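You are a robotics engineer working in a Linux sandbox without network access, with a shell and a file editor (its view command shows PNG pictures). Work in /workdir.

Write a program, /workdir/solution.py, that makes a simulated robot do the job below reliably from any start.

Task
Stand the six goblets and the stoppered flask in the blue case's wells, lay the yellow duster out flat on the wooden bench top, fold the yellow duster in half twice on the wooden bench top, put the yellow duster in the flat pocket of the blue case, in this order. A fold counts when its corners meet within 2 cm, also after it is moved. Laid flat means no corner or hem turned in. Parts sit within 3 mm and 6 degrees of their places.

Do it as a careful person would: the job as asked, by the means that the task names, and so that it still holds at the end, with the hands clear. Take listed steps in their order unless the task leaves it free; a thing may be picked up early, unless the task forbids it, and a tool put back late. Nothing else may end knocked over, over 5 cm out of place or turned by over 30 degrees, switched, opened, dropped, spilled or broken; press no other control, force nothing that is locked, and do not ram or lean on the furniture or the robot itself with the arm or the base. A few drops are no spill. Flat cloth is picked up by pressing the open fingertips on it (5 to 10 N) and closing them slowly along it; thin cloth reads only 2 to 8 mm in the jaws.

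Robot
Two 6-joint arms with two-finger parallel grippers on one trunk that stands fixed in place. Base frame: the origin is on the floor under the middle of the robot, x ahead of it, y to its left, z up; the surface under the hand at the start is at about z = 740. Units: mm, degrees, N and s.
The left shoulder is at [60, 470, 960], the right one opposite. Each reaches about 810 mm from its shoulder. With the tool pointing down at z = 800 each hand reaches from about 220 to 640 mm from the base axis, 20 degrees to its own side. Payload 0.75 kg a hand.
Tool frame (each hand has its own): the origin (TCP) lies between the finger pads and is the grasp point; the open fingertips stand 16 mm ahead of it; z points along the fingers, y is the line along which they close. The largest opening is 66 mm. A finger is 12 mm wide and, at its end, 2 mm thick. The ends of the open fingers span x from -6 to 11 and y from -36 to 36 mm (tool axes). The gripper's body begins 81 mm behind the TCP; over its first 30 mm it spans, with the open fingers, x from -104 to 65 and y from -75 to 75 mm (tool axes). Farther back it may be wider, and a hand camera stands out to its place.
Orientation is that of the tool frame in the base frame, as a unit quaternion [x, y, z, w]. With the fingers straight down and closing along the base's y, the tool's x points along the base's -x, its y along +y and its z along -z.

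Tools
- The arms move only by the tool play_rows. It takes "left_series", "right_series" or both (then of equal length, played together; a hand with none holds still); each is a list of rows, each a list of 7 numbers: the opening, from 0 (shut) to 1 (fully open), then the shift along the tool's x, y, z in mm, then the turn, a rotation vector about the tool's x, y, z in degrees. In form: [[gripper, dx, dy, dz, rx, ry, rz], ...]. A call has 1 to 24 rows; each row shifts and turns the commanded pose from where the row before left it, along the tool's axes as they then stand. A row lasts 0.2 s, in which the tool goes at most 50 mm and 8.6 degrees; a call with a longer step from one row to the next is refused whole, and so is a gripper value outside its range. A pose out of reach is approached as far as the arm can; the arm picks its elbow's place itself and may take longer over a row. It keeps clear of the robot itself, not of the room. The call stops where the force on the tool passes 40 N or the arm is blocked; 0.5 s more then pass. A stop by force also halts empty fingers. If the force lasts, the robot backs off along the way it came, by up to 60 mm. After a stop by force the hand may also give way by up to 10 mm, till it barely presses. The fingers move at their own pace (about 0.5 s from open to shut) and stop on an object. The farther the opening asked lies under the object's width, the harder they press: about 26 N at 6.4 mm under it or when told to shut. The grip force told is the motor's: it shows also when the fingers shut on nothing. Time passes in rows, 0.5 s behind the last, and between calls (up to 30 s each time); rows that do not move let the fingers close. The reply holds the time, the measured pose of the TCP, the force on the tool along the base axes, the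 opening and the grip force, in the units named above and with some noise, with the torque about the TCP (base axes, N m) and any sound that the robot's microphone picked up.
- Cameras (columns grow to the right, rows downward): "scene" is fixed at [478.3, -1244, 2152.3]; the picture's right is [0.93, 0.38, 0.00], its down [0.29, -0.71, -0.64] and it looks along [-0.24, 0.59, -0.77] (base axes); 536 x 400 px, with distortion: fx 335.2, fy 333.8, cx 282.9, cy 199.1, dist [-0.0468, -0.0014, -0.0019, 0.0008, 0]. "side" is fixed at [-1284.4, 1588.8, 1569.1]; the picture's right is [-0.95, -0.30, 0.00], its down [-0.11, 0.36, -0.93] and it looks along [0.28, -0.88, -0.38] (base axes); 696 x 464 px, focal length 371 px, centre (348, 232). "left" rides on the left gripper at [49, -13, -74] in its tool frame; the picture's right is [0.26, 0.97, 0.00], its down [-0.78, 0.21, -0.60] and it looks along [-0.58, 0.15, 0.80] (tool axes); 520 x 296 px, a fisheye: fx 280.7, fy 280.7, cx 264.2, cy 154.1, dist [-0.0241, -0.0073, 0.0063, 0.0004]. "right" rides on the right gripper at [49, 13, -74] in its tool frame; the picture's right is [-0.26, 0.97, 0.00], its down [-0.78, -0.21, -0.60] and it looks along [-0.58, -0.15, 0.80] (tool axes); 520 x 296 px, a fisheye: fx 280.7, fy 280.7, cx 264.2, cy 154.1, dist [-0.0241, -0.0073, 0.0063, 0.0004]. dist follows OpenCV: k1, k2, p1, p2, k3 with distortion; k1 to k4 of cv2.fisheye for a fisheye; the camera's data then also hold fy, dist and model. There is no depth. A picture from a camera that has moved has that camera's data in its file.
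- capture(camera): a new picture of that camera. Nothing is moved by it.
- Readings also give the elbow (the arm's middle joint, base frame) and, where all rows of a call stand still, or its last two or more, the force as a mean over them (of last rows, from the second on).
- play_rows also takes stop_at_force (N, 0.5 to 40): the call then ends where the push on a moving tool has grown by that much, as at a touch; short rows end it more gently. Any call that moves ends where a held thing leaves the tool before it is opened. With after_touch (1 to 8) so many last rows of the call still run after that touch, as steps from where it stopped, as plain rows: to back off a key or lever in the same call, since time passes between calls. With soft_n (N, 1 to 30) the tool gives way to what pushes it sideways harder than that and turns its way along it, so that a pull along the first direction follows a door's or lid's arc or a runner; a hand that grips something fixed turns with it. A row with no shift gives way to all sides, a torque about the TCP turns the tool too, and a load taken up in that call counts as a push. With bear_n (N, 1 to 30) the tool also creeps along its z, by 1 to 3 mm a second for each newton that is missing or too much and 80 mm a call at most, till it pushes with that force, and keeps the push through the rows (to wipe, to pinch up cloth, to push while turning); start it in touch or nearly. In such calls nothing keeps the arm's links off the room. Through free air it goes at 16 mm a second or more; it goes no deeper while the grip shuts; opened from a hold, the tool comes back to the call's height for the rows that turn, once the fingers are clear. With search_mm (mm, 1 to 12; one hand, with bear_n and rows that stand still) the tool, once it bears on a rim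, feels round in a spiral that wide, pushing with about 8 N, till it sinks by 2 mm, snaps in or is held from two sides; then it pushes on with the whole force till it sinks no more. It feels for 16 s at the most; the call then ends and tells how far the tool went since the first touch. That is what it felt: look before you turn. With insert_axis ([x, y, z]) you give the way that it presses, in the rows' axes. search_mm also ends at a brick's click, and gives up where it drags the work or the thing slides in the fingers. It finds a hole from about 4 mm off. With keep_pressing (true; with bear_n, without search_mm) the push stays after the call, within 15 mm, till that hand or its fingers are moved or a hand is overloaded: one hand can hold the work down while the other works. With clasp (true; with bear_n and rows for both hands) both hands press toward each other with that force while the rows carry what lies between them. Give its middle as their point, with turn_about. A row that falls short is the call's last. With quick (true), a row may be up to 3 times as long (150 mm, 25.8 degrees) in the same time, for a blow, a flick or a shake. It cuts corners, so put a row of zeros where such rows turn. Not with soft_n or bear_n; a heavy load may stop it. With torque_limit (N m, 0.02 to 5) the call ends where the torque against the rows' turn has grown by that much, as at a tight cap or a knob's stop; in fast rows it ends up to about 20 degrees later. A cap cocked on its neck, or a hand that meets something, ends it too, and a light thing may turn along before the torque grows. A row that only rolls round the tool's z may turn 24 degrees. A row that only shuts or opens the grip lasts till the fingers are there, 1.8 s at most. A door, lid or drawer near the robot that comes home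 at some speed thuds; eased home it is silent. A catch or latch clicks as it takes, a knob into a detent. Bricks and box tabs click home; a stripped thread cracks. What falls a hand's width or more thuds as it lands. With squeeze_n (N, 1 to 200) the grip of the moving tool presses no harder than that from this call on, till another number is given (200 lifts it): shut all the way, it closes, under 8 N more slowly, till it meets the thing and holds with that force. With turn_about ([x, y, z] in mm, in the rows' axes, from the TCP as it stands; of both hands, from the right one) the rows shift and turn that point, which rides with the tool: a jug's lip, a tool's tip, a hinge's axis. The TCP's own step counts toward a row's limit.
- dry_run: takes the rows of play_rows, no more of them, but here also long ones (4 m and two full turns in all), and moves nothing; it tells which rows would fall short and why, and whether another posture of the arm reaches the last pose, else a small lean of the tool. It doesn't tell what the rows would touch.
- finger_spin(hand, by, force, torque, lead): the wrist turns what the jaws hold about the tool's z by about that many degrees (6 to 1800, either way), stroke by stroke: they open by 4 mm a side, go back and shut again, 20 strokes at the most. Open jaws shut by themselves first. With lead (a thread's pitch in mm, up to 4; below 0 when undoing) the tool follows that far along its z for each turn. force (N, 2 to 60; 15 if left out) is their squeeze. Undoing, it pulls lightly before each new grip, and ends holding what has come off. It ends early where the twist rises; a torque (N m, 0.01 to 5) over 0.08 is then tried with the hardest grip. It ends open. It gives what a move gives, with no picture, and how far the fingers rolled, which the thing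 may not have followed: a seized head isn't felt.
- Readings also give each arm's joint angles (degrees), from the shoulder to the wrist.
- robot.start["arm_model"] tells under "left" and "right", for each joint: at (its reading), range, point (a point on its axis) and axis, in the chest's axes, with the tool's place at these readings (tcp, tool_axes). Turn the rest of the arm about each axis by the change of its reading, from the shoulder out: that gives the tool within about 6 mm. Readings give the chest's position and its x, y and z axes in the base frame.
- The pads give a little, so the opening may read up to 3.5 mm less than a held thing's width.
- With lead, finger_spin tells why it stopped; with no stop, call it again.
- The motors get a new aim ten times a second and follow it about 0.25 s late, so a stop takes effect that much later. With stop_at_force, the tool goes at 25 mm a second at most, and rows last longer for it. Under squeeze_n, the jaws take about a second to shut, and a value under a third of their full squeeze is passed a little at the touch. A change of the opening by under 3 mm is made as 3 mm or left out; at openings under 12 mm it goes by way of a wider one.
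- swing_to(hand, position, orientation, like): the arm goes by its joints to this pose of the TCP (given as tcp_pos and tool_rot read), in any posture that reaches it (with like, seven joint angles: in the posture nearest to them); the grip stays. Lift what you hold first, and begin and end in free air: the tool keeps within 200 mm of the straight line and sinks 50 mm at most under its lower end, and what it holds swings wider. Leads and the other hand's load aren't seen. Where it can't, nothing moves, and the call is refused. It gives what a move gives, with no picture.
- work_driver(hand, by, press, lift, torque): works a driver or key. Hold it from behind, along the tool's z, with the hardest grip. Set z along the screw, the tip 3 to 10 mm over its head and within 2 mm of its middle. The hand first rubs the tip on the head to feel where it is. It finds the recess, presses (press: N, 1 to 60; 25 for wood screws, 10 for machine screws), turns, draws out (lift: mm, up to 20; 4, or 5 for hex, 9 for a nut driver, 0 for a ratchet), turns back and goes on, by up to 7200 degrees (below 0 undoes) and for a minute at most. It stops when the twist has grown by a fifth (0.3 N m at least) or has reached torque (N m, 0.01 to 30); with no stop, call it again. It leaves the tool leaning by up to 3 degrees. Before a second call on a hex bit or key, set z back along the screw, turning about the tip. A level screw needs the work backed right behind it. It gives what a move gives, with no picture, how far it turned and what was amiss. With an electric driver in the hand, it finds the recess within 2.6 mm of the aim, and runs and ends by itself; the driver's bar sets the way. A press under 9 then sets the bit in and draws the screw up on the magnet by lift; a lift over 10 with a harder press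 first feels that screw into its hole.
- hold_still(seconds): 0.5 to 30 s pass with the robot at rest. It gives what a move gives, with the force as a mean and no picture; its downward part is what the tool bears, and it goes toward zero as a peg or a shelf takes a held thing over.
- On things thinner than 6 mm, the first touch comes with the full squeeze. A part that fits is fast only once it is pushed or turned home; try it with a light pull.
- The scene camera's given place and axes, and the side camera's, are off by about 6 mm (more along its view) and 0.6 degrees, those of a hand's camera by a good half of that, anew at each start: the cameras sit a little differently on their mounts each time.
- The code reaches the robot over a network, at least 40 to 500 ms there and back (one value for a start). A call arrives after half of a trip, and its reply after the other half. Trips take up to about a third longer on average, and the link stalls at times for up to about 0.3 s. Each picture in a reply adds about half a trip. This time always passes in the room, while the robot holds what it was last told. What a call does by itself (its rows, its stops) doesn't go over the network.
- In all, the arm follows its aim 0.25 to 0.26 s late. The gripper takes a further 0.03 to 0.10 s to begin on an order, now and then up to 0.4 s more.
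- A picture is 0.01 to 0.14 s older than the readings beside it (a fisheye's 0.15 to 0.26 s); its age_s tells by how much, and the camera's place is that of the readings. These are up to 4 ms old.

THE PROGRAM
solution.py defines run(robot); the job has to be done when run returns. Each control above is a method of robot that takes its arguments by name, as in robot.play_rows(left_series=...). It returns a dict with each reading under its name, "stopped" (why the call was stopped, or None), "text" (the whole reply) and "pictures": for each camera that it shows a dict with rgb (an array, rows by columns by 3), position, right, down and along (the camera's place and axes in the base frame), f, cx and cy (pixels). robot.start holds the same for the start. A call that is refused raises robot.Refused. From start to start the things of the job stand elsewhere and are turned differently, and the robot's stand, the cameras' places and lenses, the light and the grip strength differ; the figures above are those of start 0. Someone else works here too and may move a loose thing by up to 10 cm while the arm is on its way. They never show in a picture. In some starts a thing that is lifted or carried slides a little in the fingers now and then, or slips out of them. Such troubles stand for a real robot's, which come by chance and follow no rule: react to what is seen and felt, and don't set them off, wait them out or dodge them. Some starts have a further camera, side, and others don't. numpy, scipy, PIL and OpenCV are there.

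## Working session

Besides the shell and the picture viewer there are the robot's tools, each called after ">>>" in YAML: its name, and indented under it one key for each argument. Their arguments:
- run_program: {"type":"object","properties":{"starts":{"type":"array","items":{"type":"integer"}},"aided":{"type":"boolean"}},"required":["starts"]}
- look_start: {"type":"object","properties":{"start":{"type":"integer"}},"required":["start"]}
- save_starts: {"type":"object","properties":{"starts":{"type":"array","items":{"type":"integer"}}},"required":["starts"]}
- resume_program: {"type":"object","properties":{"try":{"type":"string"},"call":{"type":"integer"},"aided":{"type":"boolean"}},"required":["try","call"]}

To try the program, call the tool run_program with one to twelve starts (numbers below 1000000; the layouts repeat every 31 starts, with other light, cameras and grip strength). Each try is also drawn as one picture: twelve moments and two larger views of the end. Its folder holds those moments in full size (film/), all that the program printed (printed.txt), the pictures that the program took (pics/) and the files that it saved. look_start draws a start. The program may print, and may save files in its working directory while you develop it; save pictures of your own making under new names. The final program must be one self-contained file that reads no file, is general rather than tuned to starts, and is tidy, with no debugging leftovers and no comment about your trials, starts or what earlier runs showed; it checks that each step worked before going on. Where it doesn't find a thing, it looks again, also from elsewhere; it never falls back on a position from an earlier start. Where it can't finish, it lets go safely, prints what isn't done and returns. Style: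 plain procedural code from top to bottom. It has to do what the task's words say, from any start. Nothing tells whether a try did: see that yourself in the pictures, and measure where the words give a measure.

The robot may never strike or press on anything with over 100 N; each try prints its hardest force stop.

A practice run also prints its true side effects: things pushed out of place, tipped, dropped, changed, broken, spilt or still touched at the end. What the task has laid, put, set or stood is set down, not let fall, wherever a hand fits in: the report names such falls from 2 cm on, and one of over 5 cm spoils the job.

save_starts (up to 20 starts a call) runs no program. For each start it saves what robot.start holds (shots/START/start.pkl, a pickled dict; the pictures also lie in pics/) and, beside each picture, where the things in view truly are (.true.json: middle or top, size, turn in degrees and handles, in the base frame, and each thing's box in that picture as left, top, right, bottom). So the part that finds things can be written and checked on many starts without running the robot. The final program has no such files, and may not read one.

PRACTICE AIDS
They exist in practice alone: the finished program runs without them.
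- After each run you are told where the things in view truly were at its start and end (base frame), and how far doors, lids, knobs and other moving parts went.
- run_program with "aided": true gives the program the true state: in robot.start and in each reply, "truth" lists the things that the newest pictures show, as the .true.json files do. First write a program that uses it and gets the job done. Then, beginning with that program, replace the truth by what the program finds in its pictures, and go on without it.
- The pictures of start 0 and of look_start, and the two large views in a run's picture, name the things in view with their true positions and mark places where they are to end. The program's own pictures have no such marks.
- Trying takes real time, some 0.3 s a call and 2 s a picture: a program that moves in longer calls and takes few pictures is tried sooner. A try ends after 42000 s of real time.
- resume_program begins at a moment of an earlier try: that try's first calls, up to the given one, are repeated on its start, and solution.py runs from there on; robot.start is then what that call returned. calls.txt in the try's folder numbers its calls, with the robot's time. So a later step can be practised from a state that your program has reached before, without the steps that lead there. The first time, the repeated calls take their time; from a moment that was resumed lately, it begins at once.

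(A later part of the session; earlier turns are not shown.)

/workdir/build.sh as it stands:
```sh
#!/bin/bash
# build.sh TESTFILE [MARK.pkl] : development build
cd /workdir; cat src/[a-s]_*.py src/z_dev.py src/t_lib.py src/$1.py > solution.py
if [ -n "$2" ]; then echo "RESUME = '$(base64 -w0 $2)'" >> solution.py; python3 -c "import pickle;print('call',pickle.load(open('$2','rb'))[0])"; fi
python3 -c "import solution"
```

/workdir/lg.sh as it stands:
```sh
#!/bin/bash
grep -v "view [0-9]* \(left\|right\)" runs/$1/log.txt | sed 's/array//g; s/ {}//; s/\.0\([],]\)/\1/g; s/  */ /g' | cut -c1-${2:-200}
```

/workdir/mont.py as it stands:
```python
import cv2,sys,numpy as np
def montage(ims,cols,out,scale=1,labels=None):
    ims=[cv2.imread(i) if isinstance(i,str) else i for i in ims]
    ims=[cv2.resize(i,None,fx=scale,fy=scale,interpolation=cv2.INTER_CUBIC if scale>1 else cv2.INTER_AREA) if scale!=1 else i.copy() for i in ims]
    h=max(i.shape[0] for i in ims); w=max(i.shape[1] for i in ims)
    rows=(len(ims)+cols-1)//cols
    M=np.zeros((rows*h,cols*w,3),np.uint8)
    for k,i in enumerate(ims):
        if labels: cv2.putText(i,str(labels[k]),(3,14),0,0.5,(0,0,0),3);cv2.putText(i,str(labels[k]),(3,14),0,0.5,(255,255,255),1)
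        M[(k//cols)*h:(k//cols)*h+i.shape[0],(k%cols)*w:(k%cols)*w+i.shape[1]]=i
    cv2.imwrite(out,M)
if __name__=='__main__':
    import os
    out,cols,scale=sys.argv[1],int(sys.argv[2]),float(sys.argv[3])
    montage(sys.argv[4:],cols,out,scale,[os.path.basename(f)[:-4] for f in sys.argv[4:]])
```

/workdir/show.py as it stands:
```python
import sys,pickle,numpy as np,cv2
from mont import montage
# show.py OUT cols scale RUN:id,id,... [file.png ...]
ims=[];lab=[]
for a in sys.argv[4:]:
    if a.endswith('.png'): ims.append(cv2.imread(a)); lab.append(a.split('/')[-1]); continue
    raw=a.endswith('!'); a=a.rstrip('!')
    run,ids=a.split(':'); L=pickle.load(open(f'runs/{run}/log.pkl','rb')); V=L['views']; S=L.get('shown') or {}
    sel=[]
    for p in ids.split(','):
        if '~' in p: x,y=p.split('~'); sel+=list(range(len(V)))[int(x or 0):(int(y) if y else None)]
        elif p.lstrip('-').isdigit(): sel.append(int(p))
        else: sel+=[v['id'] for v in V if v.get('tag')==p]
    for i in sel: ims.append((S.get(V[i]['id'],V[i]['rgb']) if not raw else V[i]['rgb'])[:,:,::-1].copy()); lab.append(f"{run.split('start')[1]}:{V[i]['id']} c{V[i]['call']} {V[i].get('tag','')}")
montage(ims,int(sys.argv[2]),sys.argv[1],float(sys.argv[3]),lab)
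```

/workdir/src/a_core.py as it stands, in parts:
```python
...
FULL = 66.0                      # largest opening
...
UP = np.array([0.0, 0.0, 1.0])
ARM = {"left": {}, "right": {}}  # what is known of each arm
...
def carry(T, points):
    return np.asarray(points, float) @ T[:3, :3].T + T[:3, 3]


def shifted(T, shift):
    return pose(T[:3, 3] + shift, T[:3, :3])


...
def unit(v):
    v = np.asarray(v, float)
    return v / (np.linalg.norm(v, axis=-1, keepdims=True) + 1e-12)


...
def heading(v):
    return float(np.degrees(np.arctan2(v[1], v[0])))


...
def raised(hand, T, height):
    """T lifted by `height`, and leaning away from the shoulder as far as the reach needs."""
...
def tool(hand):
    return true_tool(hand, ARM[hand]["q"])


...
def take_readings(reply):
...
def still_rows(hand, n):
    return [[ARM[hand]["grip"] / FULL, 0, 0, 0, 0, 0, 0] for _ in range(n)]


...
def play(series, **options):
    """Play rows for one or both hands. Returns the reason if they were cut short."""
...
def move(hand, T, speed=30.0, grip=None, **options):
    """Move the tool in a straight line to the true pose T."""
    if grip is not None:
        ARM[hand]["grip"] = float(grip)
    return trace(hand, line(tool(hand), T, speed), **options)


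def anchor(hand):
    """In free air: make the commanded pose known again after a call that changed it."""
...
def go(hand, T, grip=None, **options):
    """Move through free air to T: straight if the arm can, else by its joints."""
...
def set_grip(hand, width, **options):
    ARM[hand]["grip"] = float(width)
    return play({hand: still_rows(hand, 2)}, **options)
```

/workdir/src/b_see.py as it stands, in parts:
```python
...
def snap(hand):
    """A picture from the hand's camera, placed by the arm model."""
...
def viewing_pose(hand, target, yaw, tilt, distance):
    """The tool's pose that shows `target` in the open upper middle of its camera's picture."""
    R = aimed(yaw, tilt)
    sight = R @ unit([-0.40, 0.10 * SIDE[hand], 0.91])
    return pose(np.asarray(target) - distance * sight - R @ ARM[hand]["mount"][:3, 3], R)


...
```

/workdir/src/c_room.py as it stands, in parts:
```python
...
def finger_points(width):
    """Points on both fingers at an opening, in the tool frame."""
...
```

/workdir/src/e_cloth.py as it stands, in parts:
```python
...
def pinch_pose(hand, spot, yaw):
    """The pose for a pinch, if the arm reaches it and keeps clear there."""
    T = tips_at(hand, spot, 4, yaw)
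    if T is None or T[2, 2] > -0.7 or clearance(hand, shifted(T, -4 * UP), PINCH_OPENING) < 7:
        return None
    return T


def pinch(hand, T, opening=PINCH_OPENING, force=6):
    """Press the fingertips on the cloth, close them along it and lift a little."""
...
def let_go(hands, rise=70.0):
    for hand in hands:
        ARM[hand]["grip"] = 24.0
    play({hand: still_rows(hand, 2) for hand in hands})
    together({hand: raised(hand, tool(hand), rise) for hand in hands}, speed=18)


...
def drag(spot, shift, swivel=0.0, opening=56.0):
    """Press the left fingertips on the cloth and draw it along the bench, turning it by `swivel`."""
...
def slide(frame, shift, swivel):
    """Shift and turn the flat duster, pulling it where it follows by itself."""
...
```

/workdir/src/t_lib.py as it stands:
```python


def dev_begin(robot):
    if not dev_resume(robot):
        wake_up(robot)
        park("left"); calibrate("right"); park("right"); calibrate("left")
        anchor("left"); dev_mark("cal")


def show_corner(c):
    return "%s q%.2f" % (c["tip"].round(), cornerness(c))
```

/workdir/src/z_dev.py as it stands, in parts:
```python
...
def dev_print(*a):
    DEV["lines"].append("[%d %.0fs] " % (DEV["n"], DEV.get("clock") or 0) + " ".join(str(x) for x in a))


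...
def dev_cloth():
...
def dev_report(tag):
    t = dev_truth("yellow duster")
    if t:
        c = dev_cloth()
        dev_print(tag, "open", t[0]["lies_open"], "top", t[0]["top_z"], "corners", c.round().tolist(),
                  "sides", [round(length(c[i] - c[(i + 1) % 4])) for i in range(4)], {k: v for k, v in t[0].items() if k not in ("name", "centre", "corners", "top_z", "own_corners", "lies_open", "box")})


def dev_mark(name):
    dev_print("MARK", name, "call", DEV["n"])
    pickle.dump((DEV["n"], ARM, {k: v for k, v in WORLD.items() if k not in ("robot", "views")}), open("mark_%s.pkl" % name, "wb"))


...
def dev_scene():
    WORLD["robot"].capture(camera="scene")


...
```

View /workdir/v/a.png

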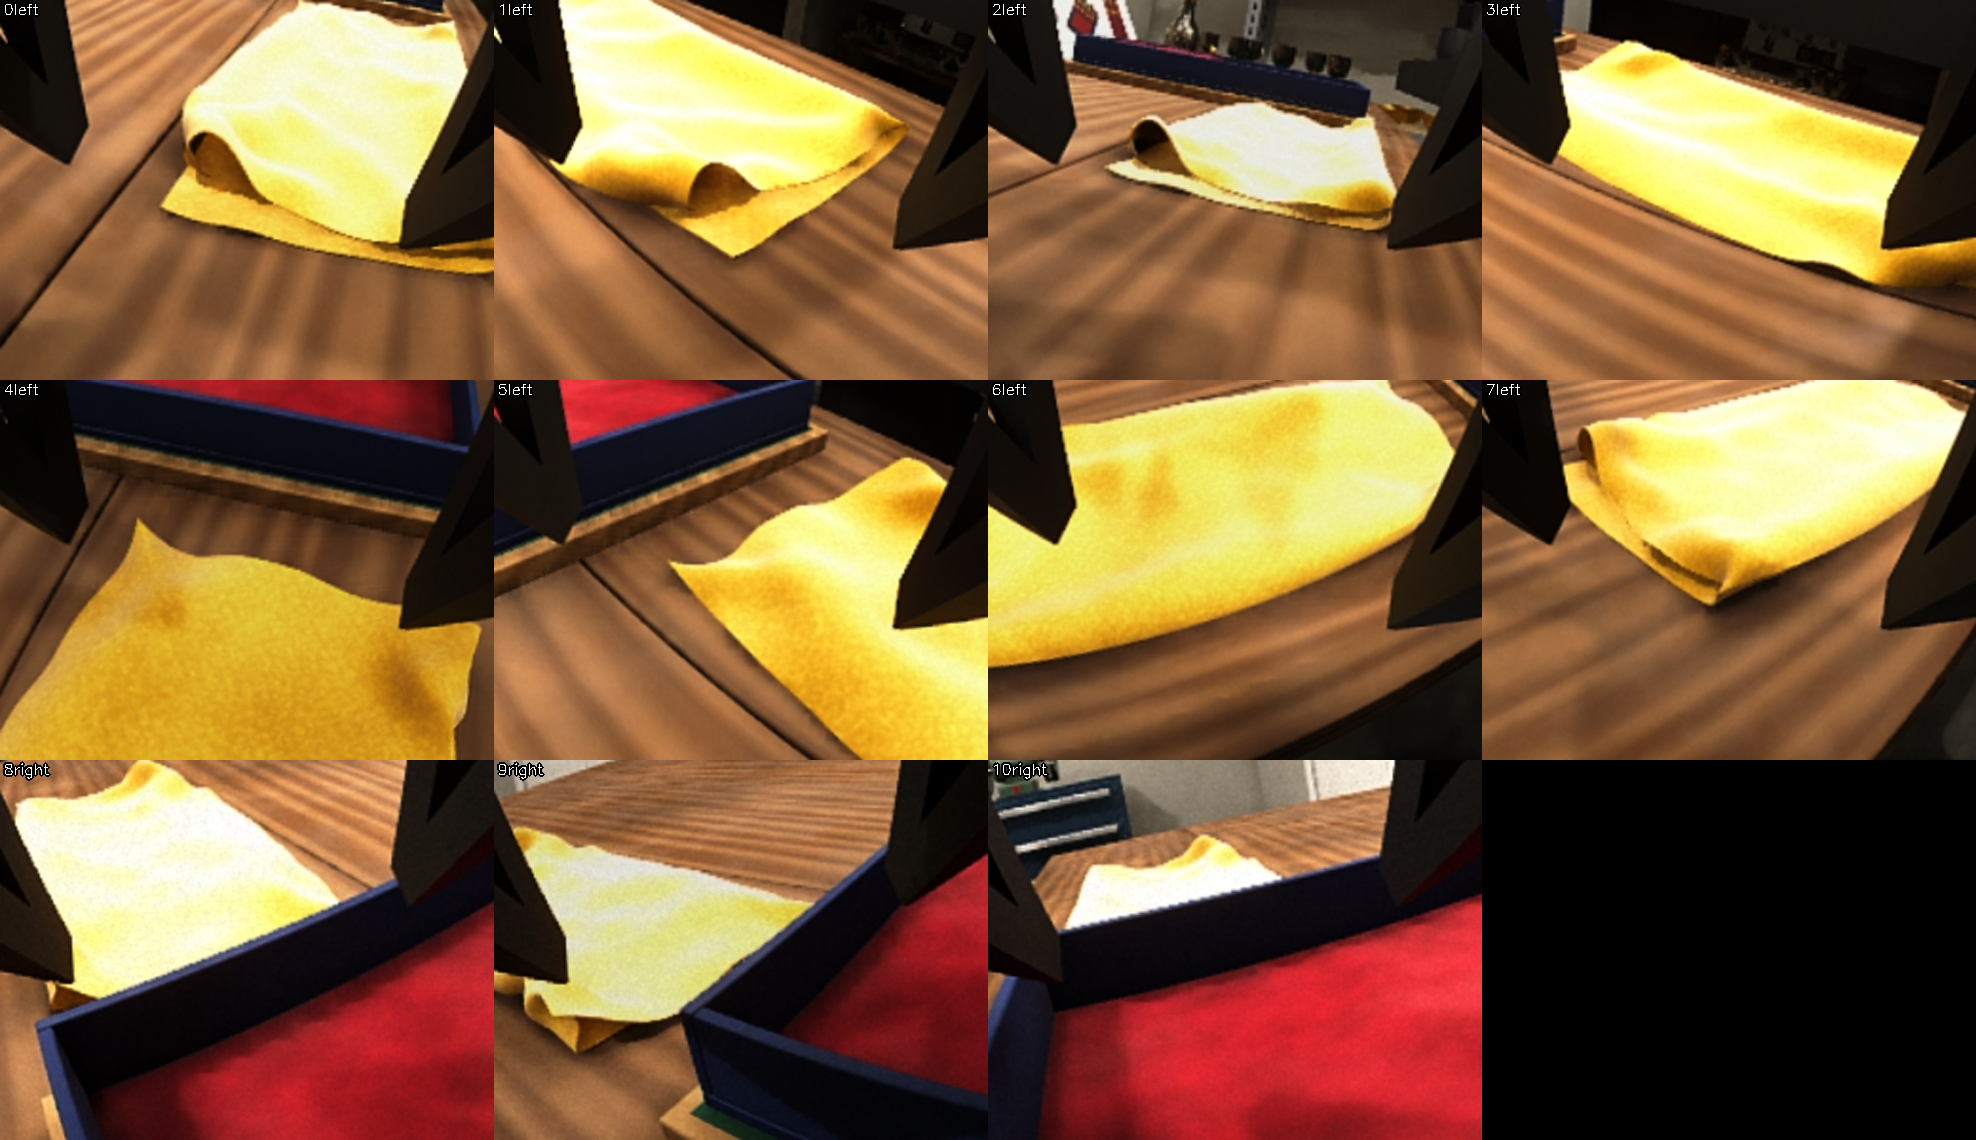

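```bash
cd /workdir && ./lg.sh 011_start5 230; python3 show.py v/a.png 5 0.95 '011_start5:map' '011_start17:map'
```

```text
[30 41s] MARK cal call 30
[34 48s] map view 14 n 5 area 21094.0 open 0.28
[34 48s] round 0 open 0.28 top 793.0 corners [[364, 335, 741], [393, 372, 766], [566, 412, 741], [477, 264, 741]] sides [54, 179, 173, 134]
[34 48s] MARK r0 call 34
[34 48s] pair [363. 336.] q0.45 [567. 436.] q0.50
[37 54s] pinch left [386. 332.] yaw -23 down [ 0.6 0.4 -1.4 -0.1 -0. -0.1] [-2.6 0.8 10.4]
[38 57s] shut [ 2. 2. -1.3 0. -0.1 0. ] width 2.0
[50 76s] map view 17 n 3 area 36926.0 open 0.48
[50 76s] round 1 open 0.48 top 782.0 corners [[293, 116, 748], [303, 269, 761], [482, 371, 741], [487, 198, 741]] sides [154, 207, 173, 211]
[50 76s] MARK r1 call 50
[50 76s] pair [291. 115.] q0.57 [473. 180.] q0.17
[54 86s] pinch right [301. 132.] yaw 61 down [-1.3 1.5 -1.2 0.2 -0.3 0.6] [ -3.7 -10.1 9.1]
[55 89s] shut [-6.9 5.2 -1.2 0.6 -0.2 0.5] width 1.7
[60 97s] pinch left [471. 200.] yaw -83 down [ 0.2 -0.4 -1.3 -0.1 -0.1 0.1] [-5.6 4. 9.8]
[61 103s] shut [ 1.4 -3.3 -1.6 -0.6 -0.5 -0. ] width 1.3
[66 114s] stretch [ 1.6 26.5 0.1] span 210 [(1.2, ([ 5.3, -2.6, 1.4])), (1.7, ([ 2.4, 4.7, -4.3]))]
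[67 118s] stretch [-0.7 25.6 -1.4] span 235 [(1.2, ([ 8.4, -3.6, 3.4])), (1.7, ([ 2.8, 6. , -2.8]))]
[68 122s] stretch [-0.9 9.1 -0.1] span 244 [(1.2, ([ 8.4, -3.4, 3.4])), (1.7, ([ 2.8, 6.6, -1.8]))]
[71 124s] hanging open 0.13 top 1098.0 corners [[321, 134, 1079], [325, 184, 853], [329, 442, 891], [323, 393, 1029]] sides [232, 261, 147, 264]
[84 145s] map view 19 n 2 area 31489.0 open 0.4
[84 145s] round 2 open 0.4 top 779.0 corners [[469, 145, 745], [334, 185, 741], [360, 446, 741], [422, 401, 743]] sides [140, 262, 77, 261]
[84 145s] MARK r2 call 84
[84 145s] pair [333. 183.] q0.70 [359. 445.] q0.75
[87 151s] pinch left [351. 195.] yaw 33 down [-0.2 -2.1 -1.5 -0. -0.2 -0.3] [-0. -0.5 10.7]
[88 156s] shut [ 0.3 -2. -1.5 -0.1 -0.3 -0.1] width 0.0
[94 164s] map view 20 n 1 area 31059.0 open 0.4
[94 164s] round 3 open 0.4 top 779.0 corners [[464, 143, 741], [331, 175, 741], [357, 442, 741], [419, 397, 743]] sides [136, 268, 77, 259]
[94 164s] MARK r3 call 94
[94 164s] pair [330. 176.] q0.58 [356. 441.] q0.71
[97 171s] pinch left [346. 188.] yaw 38 down [ 1.5 -0. -1.8 0.1 -0.2 0.5] [-0.9 1.9 10.3]
[98 179s] shut [ 2.1 -1.2 -1.7 -0.3 -0.5 0.3] width 2.0
[110 195s] map view 23 n 3 area 31037.0 open 0.4
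[110 195s] round 4 open 0.4 top 778.0 corners [[431, 93, 741], [282, 123, 745], [312, 384, 741], [374, 340, 743]] sides [152, 263, 76, 253]
[110 195s] MARK r4 call 110
[110 195s] pair [281. 123.] q0.64 [312. 384.] q0.72
[110 195s] real time 379
```

View /workdir/v/a.png

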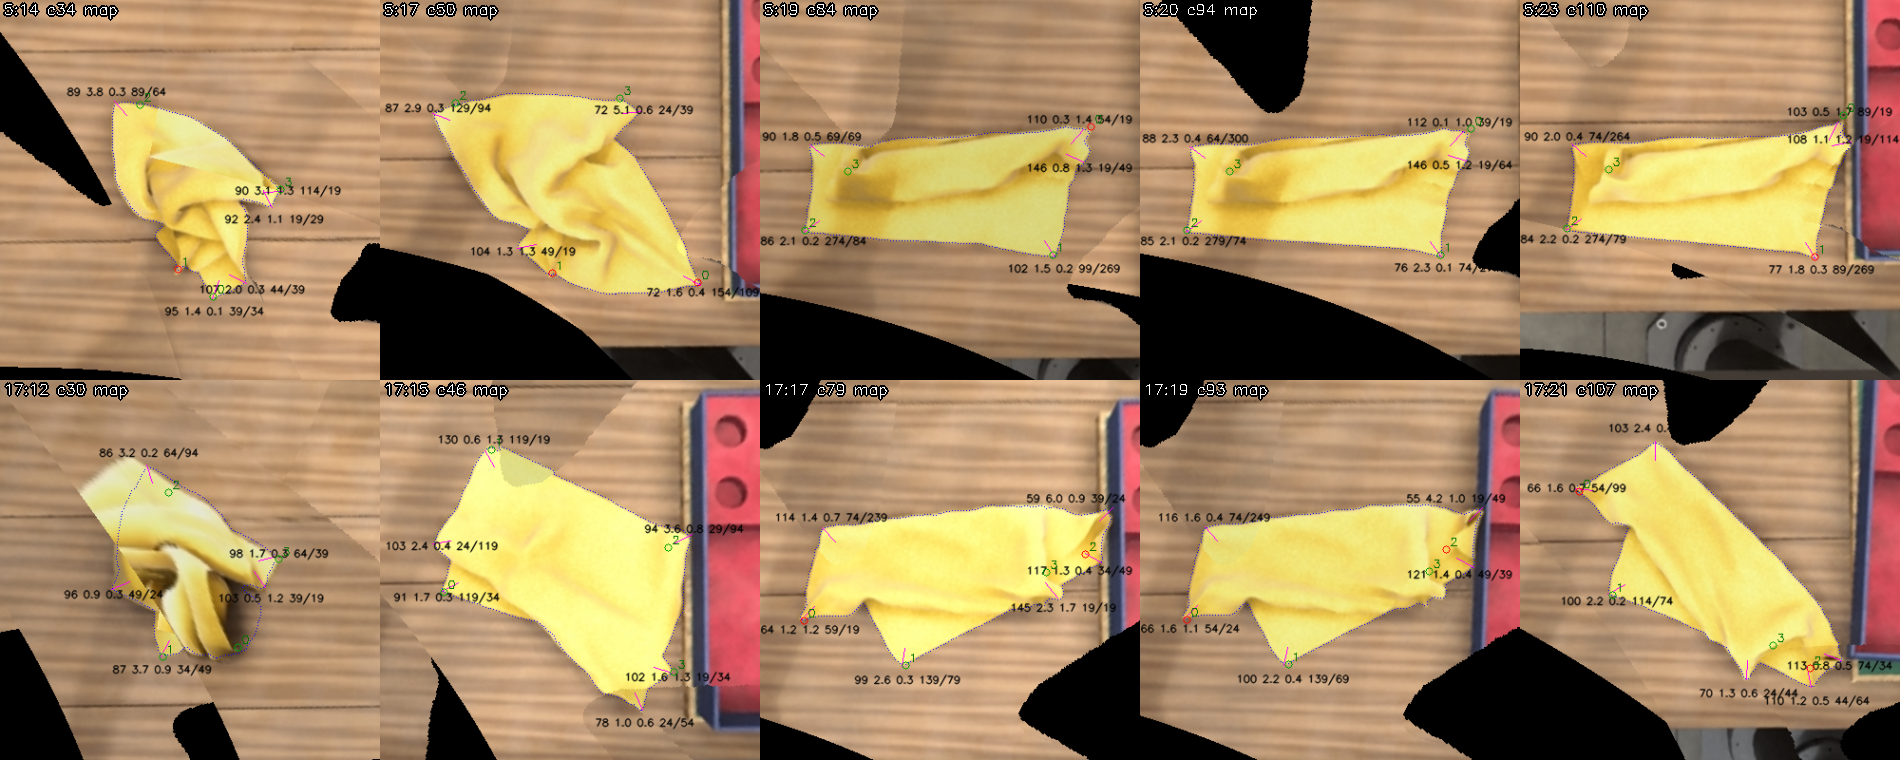

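```bash
cd /workdir
python3 - <<'EOF'
import pickle,numpy as np
for r in ('021_start5','019_start5'):
    L=pickle.load(open('/workdir/runs/%s/log.pkl'%r,'rb'))
    last=None
    for c in L['calls']:
        for t in c[4] or []:
            if t['name']=='yellow duster' and t['corners']!=last:
                last=t['corners']; print(c[0],t['centre'],t['corners'],t['own_corners'],t['top_z'],t['lies_open'])
EOF
cat runs/021_start5/printed.txt | head; ls runs/021_start5 runs/021_start5/film; grep -n "" runs/021_start5/calls.txt | tail -22 | cut -c1-250
```

```text
180 [418.0, 266.0, 742.0] [[283.0, 150.0, 753.0], [538.0, 112.0, 746.0], [561.0, 385.0, 741.0], [295.0, 418.0, 741.0]] [[538.0, 112.0, 746.0], [283.0, 150.0, 753.0], [295.0, 418.0, 741.0], [561.0, 385.0, 741.0]] 753.0 0.97
190 [385.0, 265.0, 742.0] [[231.0, 175.0, 752.0], [478.0, 93.0, 746.0], [545.0, 359.0, 741.0], [293.0, 436.0, 741.0]] [[478.0, 93.0, 746.0], [231.0, 175.0, 752.0], [293.0, 436.0, 741.0], [545.0, 359.0, 741.0]] 753.0 0.97
191 [383.0, 265.0, 742.0] [[227.0, 178.0, 752.0], [472.0, 92.0, 746.0], [544.0, 356.0, 741.0], [292.0, 438.0, 741.0]] [[472.0, 92.0, 746.0], [227.0, 178.0, 752.0], [292.0, 438.0, 741.0], [544.0, 356.0, 741.0]] 753.0 0.97
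199 [380.0, 265.0, 741.0] [[222.0, 182.0, 752.0], [468.0, 91.0, 747.0], [543.0, 354.0, 741.0], [292.0, 439.0, 741.0]] [[468.0, 91.0, 747.0], [222.0, 182.0, 752.0], [292.0, 439.0, 741.0], [543.0, 354.0, 741.0]] 754.0 0.97
200 [380.0, 265.0, 742.0] [[222.0, 182.0, 751.0], [468.0, 91.0, 747.0], [543.0, 354.0, 741.0], [292.0, 439.0, 741.0]] [[468.0, 91.0, 747.0], [222.0, 182.0, 751.0], [292.0, 439.0, 741.0], [543.0, 354.0, 741.0]] 754.0 0.98
210 [381.0, 266.0, 742.0] [[223.0, 182.0, 752.0], [467.0, 91.0, 747.0], [543.0, 354.0, 741.0], [292.0, 439.0, 741.0]] [[467.0, 91.0, 747.0], [223.0, 182.0, 752.0], [292.0, 439.0, 741.0], [543.0, 354.0, 741.0]] 754.0 0.97
211 [381.0, 264.0, 742.0] [[240.0, 172.0, 754.0], [455.0, 91.0, 747.0], [543.0, 351.0, 741.0], [290.0, 438.0, 741.0]] [[455.0, 91.0, 747.0], [240.0, 172.0, 754.0], [290.0, 438.0, 741.0], [543.0, 351.0, 741.0]] 754.0 0.93
212 [374.0, 258.0, 743.0] [[231.0, 173.0, 753.0], [439.0, 89.0, 757.0], [540.0, 336.0, 741.0], [293.0, 436.0, 741.0]] [[439.0, 89.0, 757.0], [231.0, 173.0, 753.0], [293.0, 436.0, 741.0], [540.0, 336.0, 741.0]] 765.0 0.92
213 [374.0, 257.0, 743.0] [[230.0, 173.0, 753.0], [439.0, 90.0, 758.0], [540.0, 335.0, 741.0], [293.0, 435.0, 741.0]] [[439.0, 90.0, 758.0], [230.0, 173.0, 753.0], [293.0, 435.0, 741.0], [540.0, 335.0, 741.0]] 763.0 0.92
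218 [374.0, 260.0, 744.0] [[231.0, 176.0, 754.0], [439.0, 90.0, 755.0], [529.0, 345.0, 741.0], [308.0, 436.0, 741.0]] [[439.0, 90.0, 755.0], [231.0, 176.0, 754.0], [308.0, 436.0, 741.0], [529.0, 345.0, 741.0]] 766.0 0.88
219 [376.0, 260.0, 745.0] [[231.0, 177.0, 754.0], [438.0, 90.0, 754.0], [530.0, 341.0, 741.0], [310.0, 437.0, 741.0]] [[438.0, 90.0, 754.0], [231.0, 177.0, 754.0], [310.0, 437.0, 741.0], [530.0, 341.0, 741.0]] 769.0 0.88
220 [376.0, 260.0, 745.0] [[231.0, 177.0, 754.0], [438.0, 90.0, 754.0], [530.0, 341.0, 741.0], [311.0, 437.0, 741.0]] [[438.0, 90.0, 754.0], [231.0, 177.0, 754.0], [311.0, 437.0, 741.0], [530.0, 341.0, 741.0]] 769.0 0.88
222 [378.0, 258.0, 847.0] [[327.0, 124.0, 804.0], [336.0, 123.0, 859.0], [433.0, 393.0, 788.0], [420.0, 395.0, 838.0]] [[331.0, 122.0, 791.0], [327.0, 144.0, 794.0], [433.0, 393.0, 788.0], [417.0, 379.0, 802.0]] 917.0 0.14
223 [378.0, 259.0, 847.0] [[335.0, 121.0, 804.0], [340.0, 119.0, 791.0], [440.0, 369.0, 833.0], [412.0, 401.0, 798.0]] [[340.0, 119.0, 791.0], [328.0, 145.0, 794.0], [421.0, 399.0, 788.0], [423.0, 376.0, 802.0]] 918.0 0.16
224 [448.0, 257.0, 843.0] [[441.0, 116.0, 796.0], [446.0, 114.0, 783.0], [455.0, 401.0, 783.0], [445.0, 401.0, 792.0]] [[446.0, 114.0, 783.0], [437.0, 132.0, 796.0], [455.0, 401.0, 783.0], [452.0, 385.0, 797.0]] 914.0 0.12
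225 [446.0, 257.0, 842.0] [[435.0, 116.0, 796.0], [439.0, 115.0, 783.0], [452.0, 401.0, 782.0], [442.0, 401.0, 791.0]] [[439.0, 115.0, 783.0], [432.0, 132.0, 797.0], [452.0, 401.0, 782.0], [447.0, 385.0, 797.0]] 914.0 0.13
227 [353.0, 263.0, 745.0] [[300.0, 126.0, 743.0], [407.0, 114.0, 746.0], [410.0, 406.0, 742.0], [304.0, 406.0, 744.0]] [[407.0, 114.0, 746.0], [387.0, 134.0, 747.0], [410.0, 406.0, 742.0], [401.0, 380.0, 742.0]] 761.0 0.48
228 [353.0, 263.0, 745.0] [[301.0, 126.0, 743.0], [407.0, 114.0, 746.0], [410.0, 406.0, 742.0], [304.0, 406.0, 744.0]] [[407.0, 114.0, 746.0], [387.0, 134.0, 747.0], [410.0, 406.0, 742.0], [401.0, 380.0, 742.0]] 762.0 0.48
229 [354.0, 263.0, 745.0] [[288.0, 140.0, 758.0], [410.0, 116.0, 747.0], [412.0, 406.0, 743.0], [305.0, 404.0, 751.0]] [[410.0, 116.0, 747.0], [389.0, 136.0, 745.0], [412.0, 406.0, 743.0], [403.0, 380.0, 742.0]] 763.0 0.49
230 [354.0, 263.0, 745.0] [[286.0, 140.0, 760.0], [410.0, 116.0, 747.0], [412.0, 406.0, 744.0], [298.0, 404.0, 752.0]] [[410.0, 116.0, 747.0], [389.0, 136.0, 745.0], [412.0, 406.0, 744.0], [403.0, 380.0, 742.0]] 763.0 0.5
152 [405.0, 257.0, 743.0] [[278.0, 145.0, 741.0], [525.0, 104.0, 746.0], [521.0, 377.0, 749.0], [291.0, 407.0, 741.0]] [[525.0, 104.0, 746.0], [278.0, 145.0, 741.0], [291.0, 407.0, 741.0], [505.0, 361.0, 741.0]] 756.0 0.9
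153 [405.0, 257.0, 743.0] [[278.0, 145.0, 741.0], [525.0, 104.0, 746.0], [521.0, 377.0, 750.0], [291.0, 407.0, 741.0]] [[525.0, 104.0, 746.0], [278.0, 145.0, 741.0], [291.0, 407.0, 741.0], [505.0, 361.0, 741.0]] 756.0 0.9
154 [446.0, 253.0, 742.0] [[311.0, 140.0, 754.0], [566.0, 99.0, 745.0], [563.0, 362.0, 748.0], [324.0, 405.0, 741.0]] [[566.0, 99.0, 745.0], [311.0, 140.0, 754.0], [324.0, 405.0, 741.0], [539.0, 347.0, 741.0]] 754.0 0.95
155 [445.0, 254.0, 742.0] [[311.0, 140.0, 754.0], [566.0, 101.0, 746.0], [562.0, 362.0, 748.0], [324.0, 405.0, 741.0]] [[566.0, 101.0, 746.0], [311.0, 140.0, 754.0], [324.0, 405.0, 741.0], [538.0, 347.0, 741.0]] 754.0 0.94
160 [445.0, 254.0, 742.0] [[311.0, 140.0, 754.0], [566.0, 101.0, 746.0], [562.0, 361.0, 748.0], [324.0, 405.0, 741.0]] [[566.0, 101.0, 746.0], [311.0, 140.0, 754.0], [324.0, 405.0, 741.0], [538.0, 347.0, 741.0]] 754.0 0.94
161 [470.0, 275.0, 742.0] [[331.0, 166.0, 754.0], [583.0, 116.0, 745.0], [582.0, 395.0, 750.0], [354.0, 432.0, 741.0]] [[583.0, 116.0, 745.0], [331.0, 166.0, 754.0], [354.0, 432.0, 741.0], [567.0, 366.0, 741.0]] 754.0 0.95
162 [470.0, 276.0, 742.0] [[332.0, 167.0, 754.0], [584.0, 118.0, 746.0], [592.0, 381.0, 748.0], [354.0, 432.0, 741.0]] [[584.0, 118.0, 746.0], [332.0, 167.0, 754.0], [354.0, 432.0, 741.0], [567.0, 367.0, 741.0]] 754.0 0.95
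167 [470.0, 276.0, 742.0] [[331.0, 167.0, 754.0], [584.0, 118.0, 746.0], [592.0, 381.0, 748.0], [354.0, 432.0, 741.0]] [[584.0, 118.0, 746.0], [331.0, 167.0, 754.0], [354.0, 432.0, 741.0], [567.0, 367.0, 741.0]] 754.0 0.95
168 [436.0, 249.0, 741.0] [[297.0, 134.0, 752.0], [556.0, 95.0, 746.0], [571.0, 369.0, 741.0], [319.0, 403.0, 741.0]] [[556.0, 95.0, 746.0], [297.0, 134.0, 752.0], [319.0, 403.0, 741.0], [571.0, 369.0, 741.0]] 758.0 0.96
169 [434.0, 249.0, 742.0] [[295.0, 135.0, 753.0], [552.0, 93.0, 746.0], [572.0, 367.0, 741.0], [317.0, 403.0, 741.0]] [[552.0, 93.0, 746.0], [295.0, 135.0, 753.0], [317.0, 403.0, 741.0], [572.0, 367.0, 741.0]] 756.0 0.97
174 [434.0, 249.0, 742.0] [[295.0, 135.0, 753.0], [552.0, 93.0, 746.0], [572.0, 367.0, 741.0], [315.0, 403.0, 741.0]] [[552.0, 93.0, 746.0], [295.0, 135.0, 753.0], [315.0, 403.0, 741.0], [572.0, 367.0, 741.0]] 756.0 0.97
175 [421.0, 263.0, 742.0] [[285.0, 148.0, 753.0], [540.0, 109.0, 746.0], [564.0, 381.0, 741.0], [297.0, 417.0, 741.0]] [[540.0, 109.0, 746.0], [285.0, 148.0, 753.0], [297.0, 417.0, 741.0], [564.0, 381.0, 741.0]] 753.0 0.97
176 [418.0, 266.0, 742.0] [[283.0, 150.0, 753.0], [538.0, 112.0, 746.0], [561.0, 385.0, 741.0], [295.0, 418.0, 741.0]] [[538.0, 112.0, 746.0], [283.0, 150.0, 753.0], [295.0, 418.0, 741.0], [561.0, 385.0, 741.0]] 753.0 0.97
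runs/021_start5:
calls.txt
film
film.png
log.pkl
log.txt
mark_fold1.pkl
mark_fold1up.pkl
mark_pinched.pkl
pics
printed.txt
solution.py

runs/021_start5/film:
00_326s.png
01_345s.png
02_345s.png
03_363s.png
04_383s.png
05_403s.png
06_403s.png
07_406s.png
08_409s.png
09_415s.png
10_415s.png
11_427s.png
214:214 387.7 s play_rows
215:215 389.2 s play_rows
216:216 390.5 s play_rows
217:217 392.4 s play_rows
218:218 400.5 s play_rows
219:219 401.6 s play_rows
220:220 402.5 s swing_to
221:221 402.6 s capture
222:222 405.7 s play_rows
223:223 405.9 s capture
224:224 407.9 s play_rows
225:225 409.3 s play_rows
226:226 409.5 s capture
227:227 414.3 s play_rows
228:228 414.5 s capture
229:229 415.9 s play_rows
230:230 417.4 s play_rows
231:231 421.4 s play_rows
232:232 424.2 s play_rows
233:233 424.4 s capture
234:234 426.5 s play_rows
235:235 426.8 s capture
```

```bash
cd /workdir
cat > src/t_crease.py <<'EOF'


def side_look(tag):
    c = dev_cloth()
    for f in (0.3, 0.7):
        T = viewing_pose("left", c[2] + f * (c[3] - c[2]), -90, 48, 200)
        T = shifted(T, max(0, 768 - carry(T, finger_points(FULL))[:, 2].min()) * UP)
        go("left", raised("left", T, 40), grip=FULL); go("left", T, rest=2); snap("left")["tag"] = tag
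    go("left", raised("left", T, 60)); dev_report(tag)


def press(spot, yaw, seconds=3, force=6):
    T = pinch_pose("left", spot, yaw)
    go("left", raised("left", T, 45), grip=0.0); move("left", T, speed=12)
    play({"left": still_rows("left", 5 * seconds)}, bear_n=force)
    move("left", raised("left", tool("left"), 45), speed=16); anchor("left")


def main(robot):
    dev_begin(robot)
    side_look("before")
    for f, hold, squeeze in ((0.25, 0, 200), (0.5, 25, 200), (0.75, 0, 3)):
        c = dev_cloth()[:, :2]; along = unit(c[3] - c[2]); inward = unit(c[1] - c[2])
        set_grip("left", 36, squeeze_n=squeeze)
        ok = pinch("left", pinch_pose("left", c[2] + f * (c[3] - c[2]) + 12 * inward, heading(inward)))
        dev_print("held", ok, ARM["left"]["width"])
        if hold:
            take_readings(robot.hold_still(seconds=hold))
        move("left", shifted(tool("left"), -10 * UP), speed=10)
        let_go(["left"], 50); set_grip("left", 36, squeeze_n=200)
        dev_scene(); c = dev_cloth()[:, :2]
        drag(c[2] + 35 * along + 50 * inward, -22 * along) if f != 0.5 else drag(c[3] - 35 * along + 50 * inward, 40 * along)
        dev_scene()
    side_look("pinched"); dev_mark("creased")
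    c = dev_cloth()[:, :2]; along = unit(c[3] - c[2]); inward = unit(c[1] - c[2])
    for f in (0.25, 0.5, 0.75, 0.91):
        press(c[2] + f * (c[3] - c[2]) + 8 * inward, heading(inward))
    side_look("pressed")
EOF
./build.sh t_crease runs/019_start5/mark_flat.pkl
```

```text
call 179
```

>>> resume_program:
  try: "019_start5"
  call: 179
  aided: true

```text
start 5: the program ran to its end; ended at 510 s after 98 calls; force stops 0; side effects: none; picture: runs/023_start5/film.png
truly, at the start (base frame, mm): small goblet middle [320.0, -175.0, 782.0], turned -90.0 degrees; small goblet middle [544.0, -304.0, 782.0], turned 91.0 degrees; small goblet middle [402.0, -183.0, 782.0], turned 148.0 degrees; small goblet middle [356.0, -273.0, 782.0], turned -117.0 degrees; small goblet middle [473.0, -201.0, 782.0], turned 78.0 degrees; small goblet middle [460.0, -260.0, 782.0], turned -90.0 degrees; engraved flask middle [555.0, -175.0, 805.0], turned -90.0 degrees; flask stopper middle [523.0, -251.0, 771.0], turned -90.0 degrees; yellow duster middle [470.0, 350.0, 756.0], its own corners [[368.0, 333.0, 741.0], [398.0, 370.0, 766.0], [571.0, 409.0, 741.0], [481.0, 261.0, 741.0]], 28% lying open; wooden bench top top [630.0, 110.0, 740.0], turned 90.0 degrees; flat pocket of the blue case top [385.0, -17.0, 756.0], turned 90.0 degrees; goblet set board middle [445.0, -110.0, 753.0], turned -90.0 degrees; blue presentation case middle [445.0, -17.0, 767.0], turned -90.0 degrees
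truly, at the end (base frame, mm): small goblet middle [320.0, -175.0, 782.0], turned -90.0 degrees; small goblet middle [544.0, -304.0, 782.0], turned 91.0 degrees; small goblet middle [402.0, -183.0, 782.0], turned 148.0 degrees; small goblet middle [356.0, -273.0, 782.0], turned -117.0 degrees; small goblet middle [473.0, -201.0, 782.0], turned 78.0 degrees; small goblet middle [460.0, -260.0, 782.0], turned -90.0 degrees; engraved flask middle [555.0, -175.0, 805.0], turned -90.0 degrees; flask stopper middle [523.0, -251.0, 771.0], turned -90.0 degrees; yellow duster middle [439.0, 291.0, 742.0], its own corners [[551.0, 132.0, 746.0], [298.0, 181.0, 754.0], [326.0, 448.0, 741.0], [590.0, 403.0, 741.0]], 97% lying open; wooden bench top top [630.0, 110.0, 740.0], turned 90.0 degrees; flat pocket of the blue case top [385.0, -17.0, 756.0], turned 90.0 degrees; goblet set board middle [445.0, -110.0, 753.0], turned -90.0 degrees
```

```bash
cd /workdir && ./lg.sh 023_start5; python3 - <<'EOF'
import pickle,sys,numpy as np,cv2
from mont import montage
L=pickle.load(open('/workdir/runs/023_start5/log.pkl','rb'))
V=L['views']
ims=[cv2.resize(v['rgb'][10:170,110:430,::-1][::-1,::-1],None,fx=2.8,fy=2.8,interpolation=cv2.INTER_CUBIC) for v in V]
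montage(ims,2,'v/a.png',1.0,[str(v['id'])+v['tag'] for v in V])
EOF
```

```text
[186 336s] before open 0.97 top 753.0 corners [[535, 115, 746], [280, 152, 753], [290, 420, 741], [556, 388, 741]] sides [258, 269, 268, 274]
[191 344s] pinch left [356. 400. 744.] yaw -92 tilt 0 down [ 2.3 -0.6 -1.7 0.1 -0.4 0. ] [-6.8 1.3 9.8]
[192 349s] shut [ 7.2 -0.3 -1.8 -0.1 -1. 0. ] width 1.6
[194 351s] held True 1.6
[202 364s] drag [330. 379.] [-22. 3.] 0 miss [11.2 -2.2 -1.1 -0.8 -2.1 -0.6] [ 9.4 -1.5 9.7]
[210 375s] pinch left [410. 406. 744.] yaw -91 tilt 0 down [-0. 1.1 -1.9 -0. 0. 0. ] [-1. 0.8 10.4]
[211 378s] shut [ 1.2 -0.1 -2.1 0.1 -0.6 -0.1] width 2.0
[213 380s] held True 2.0
[222 419s] drag [492. 365.] [40. -4.] 0 miss [ 0.8 -1.9 -2.5 0.1 -0.3 -0.3] [-10.6 2.4 5.7]
[229 430s] pinch left [511. 401. 744.] yaw -95 tilt 0 down [ 0.5 -0.6 -2.5 -0.1 -0.3 0.1] [-3.2 0.5 9.8]
[230 440s] shut [ 0.9 -0.7 -2.6 -0.2 -0.4 0.1] width 2.3
[232 442s] held True 2.2
[240 455s] drag [365. 396.] [-22. 3.] 0 miss [11.6 -3.3 -1.4 -0.6 -2.1 -0.6] [ 9.1 -1.5 9.5]
[250 467s] pinched open 0.96 top 754.0 corners [[548, 136, 746], [294, 183, 754], [317, 449, 741], [581, 408, 741]] sides [258, 267, 267, 274]
[250 467s] MARK creased call 250
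[277 510s] pressed open 0.97 top 754.0 corners [[548, 135, 746], [294, 183, 754], [321, 450, 741], [585, 406, 741]] sides [258, 269, 268, 274]
[277 510s] real time 266
```

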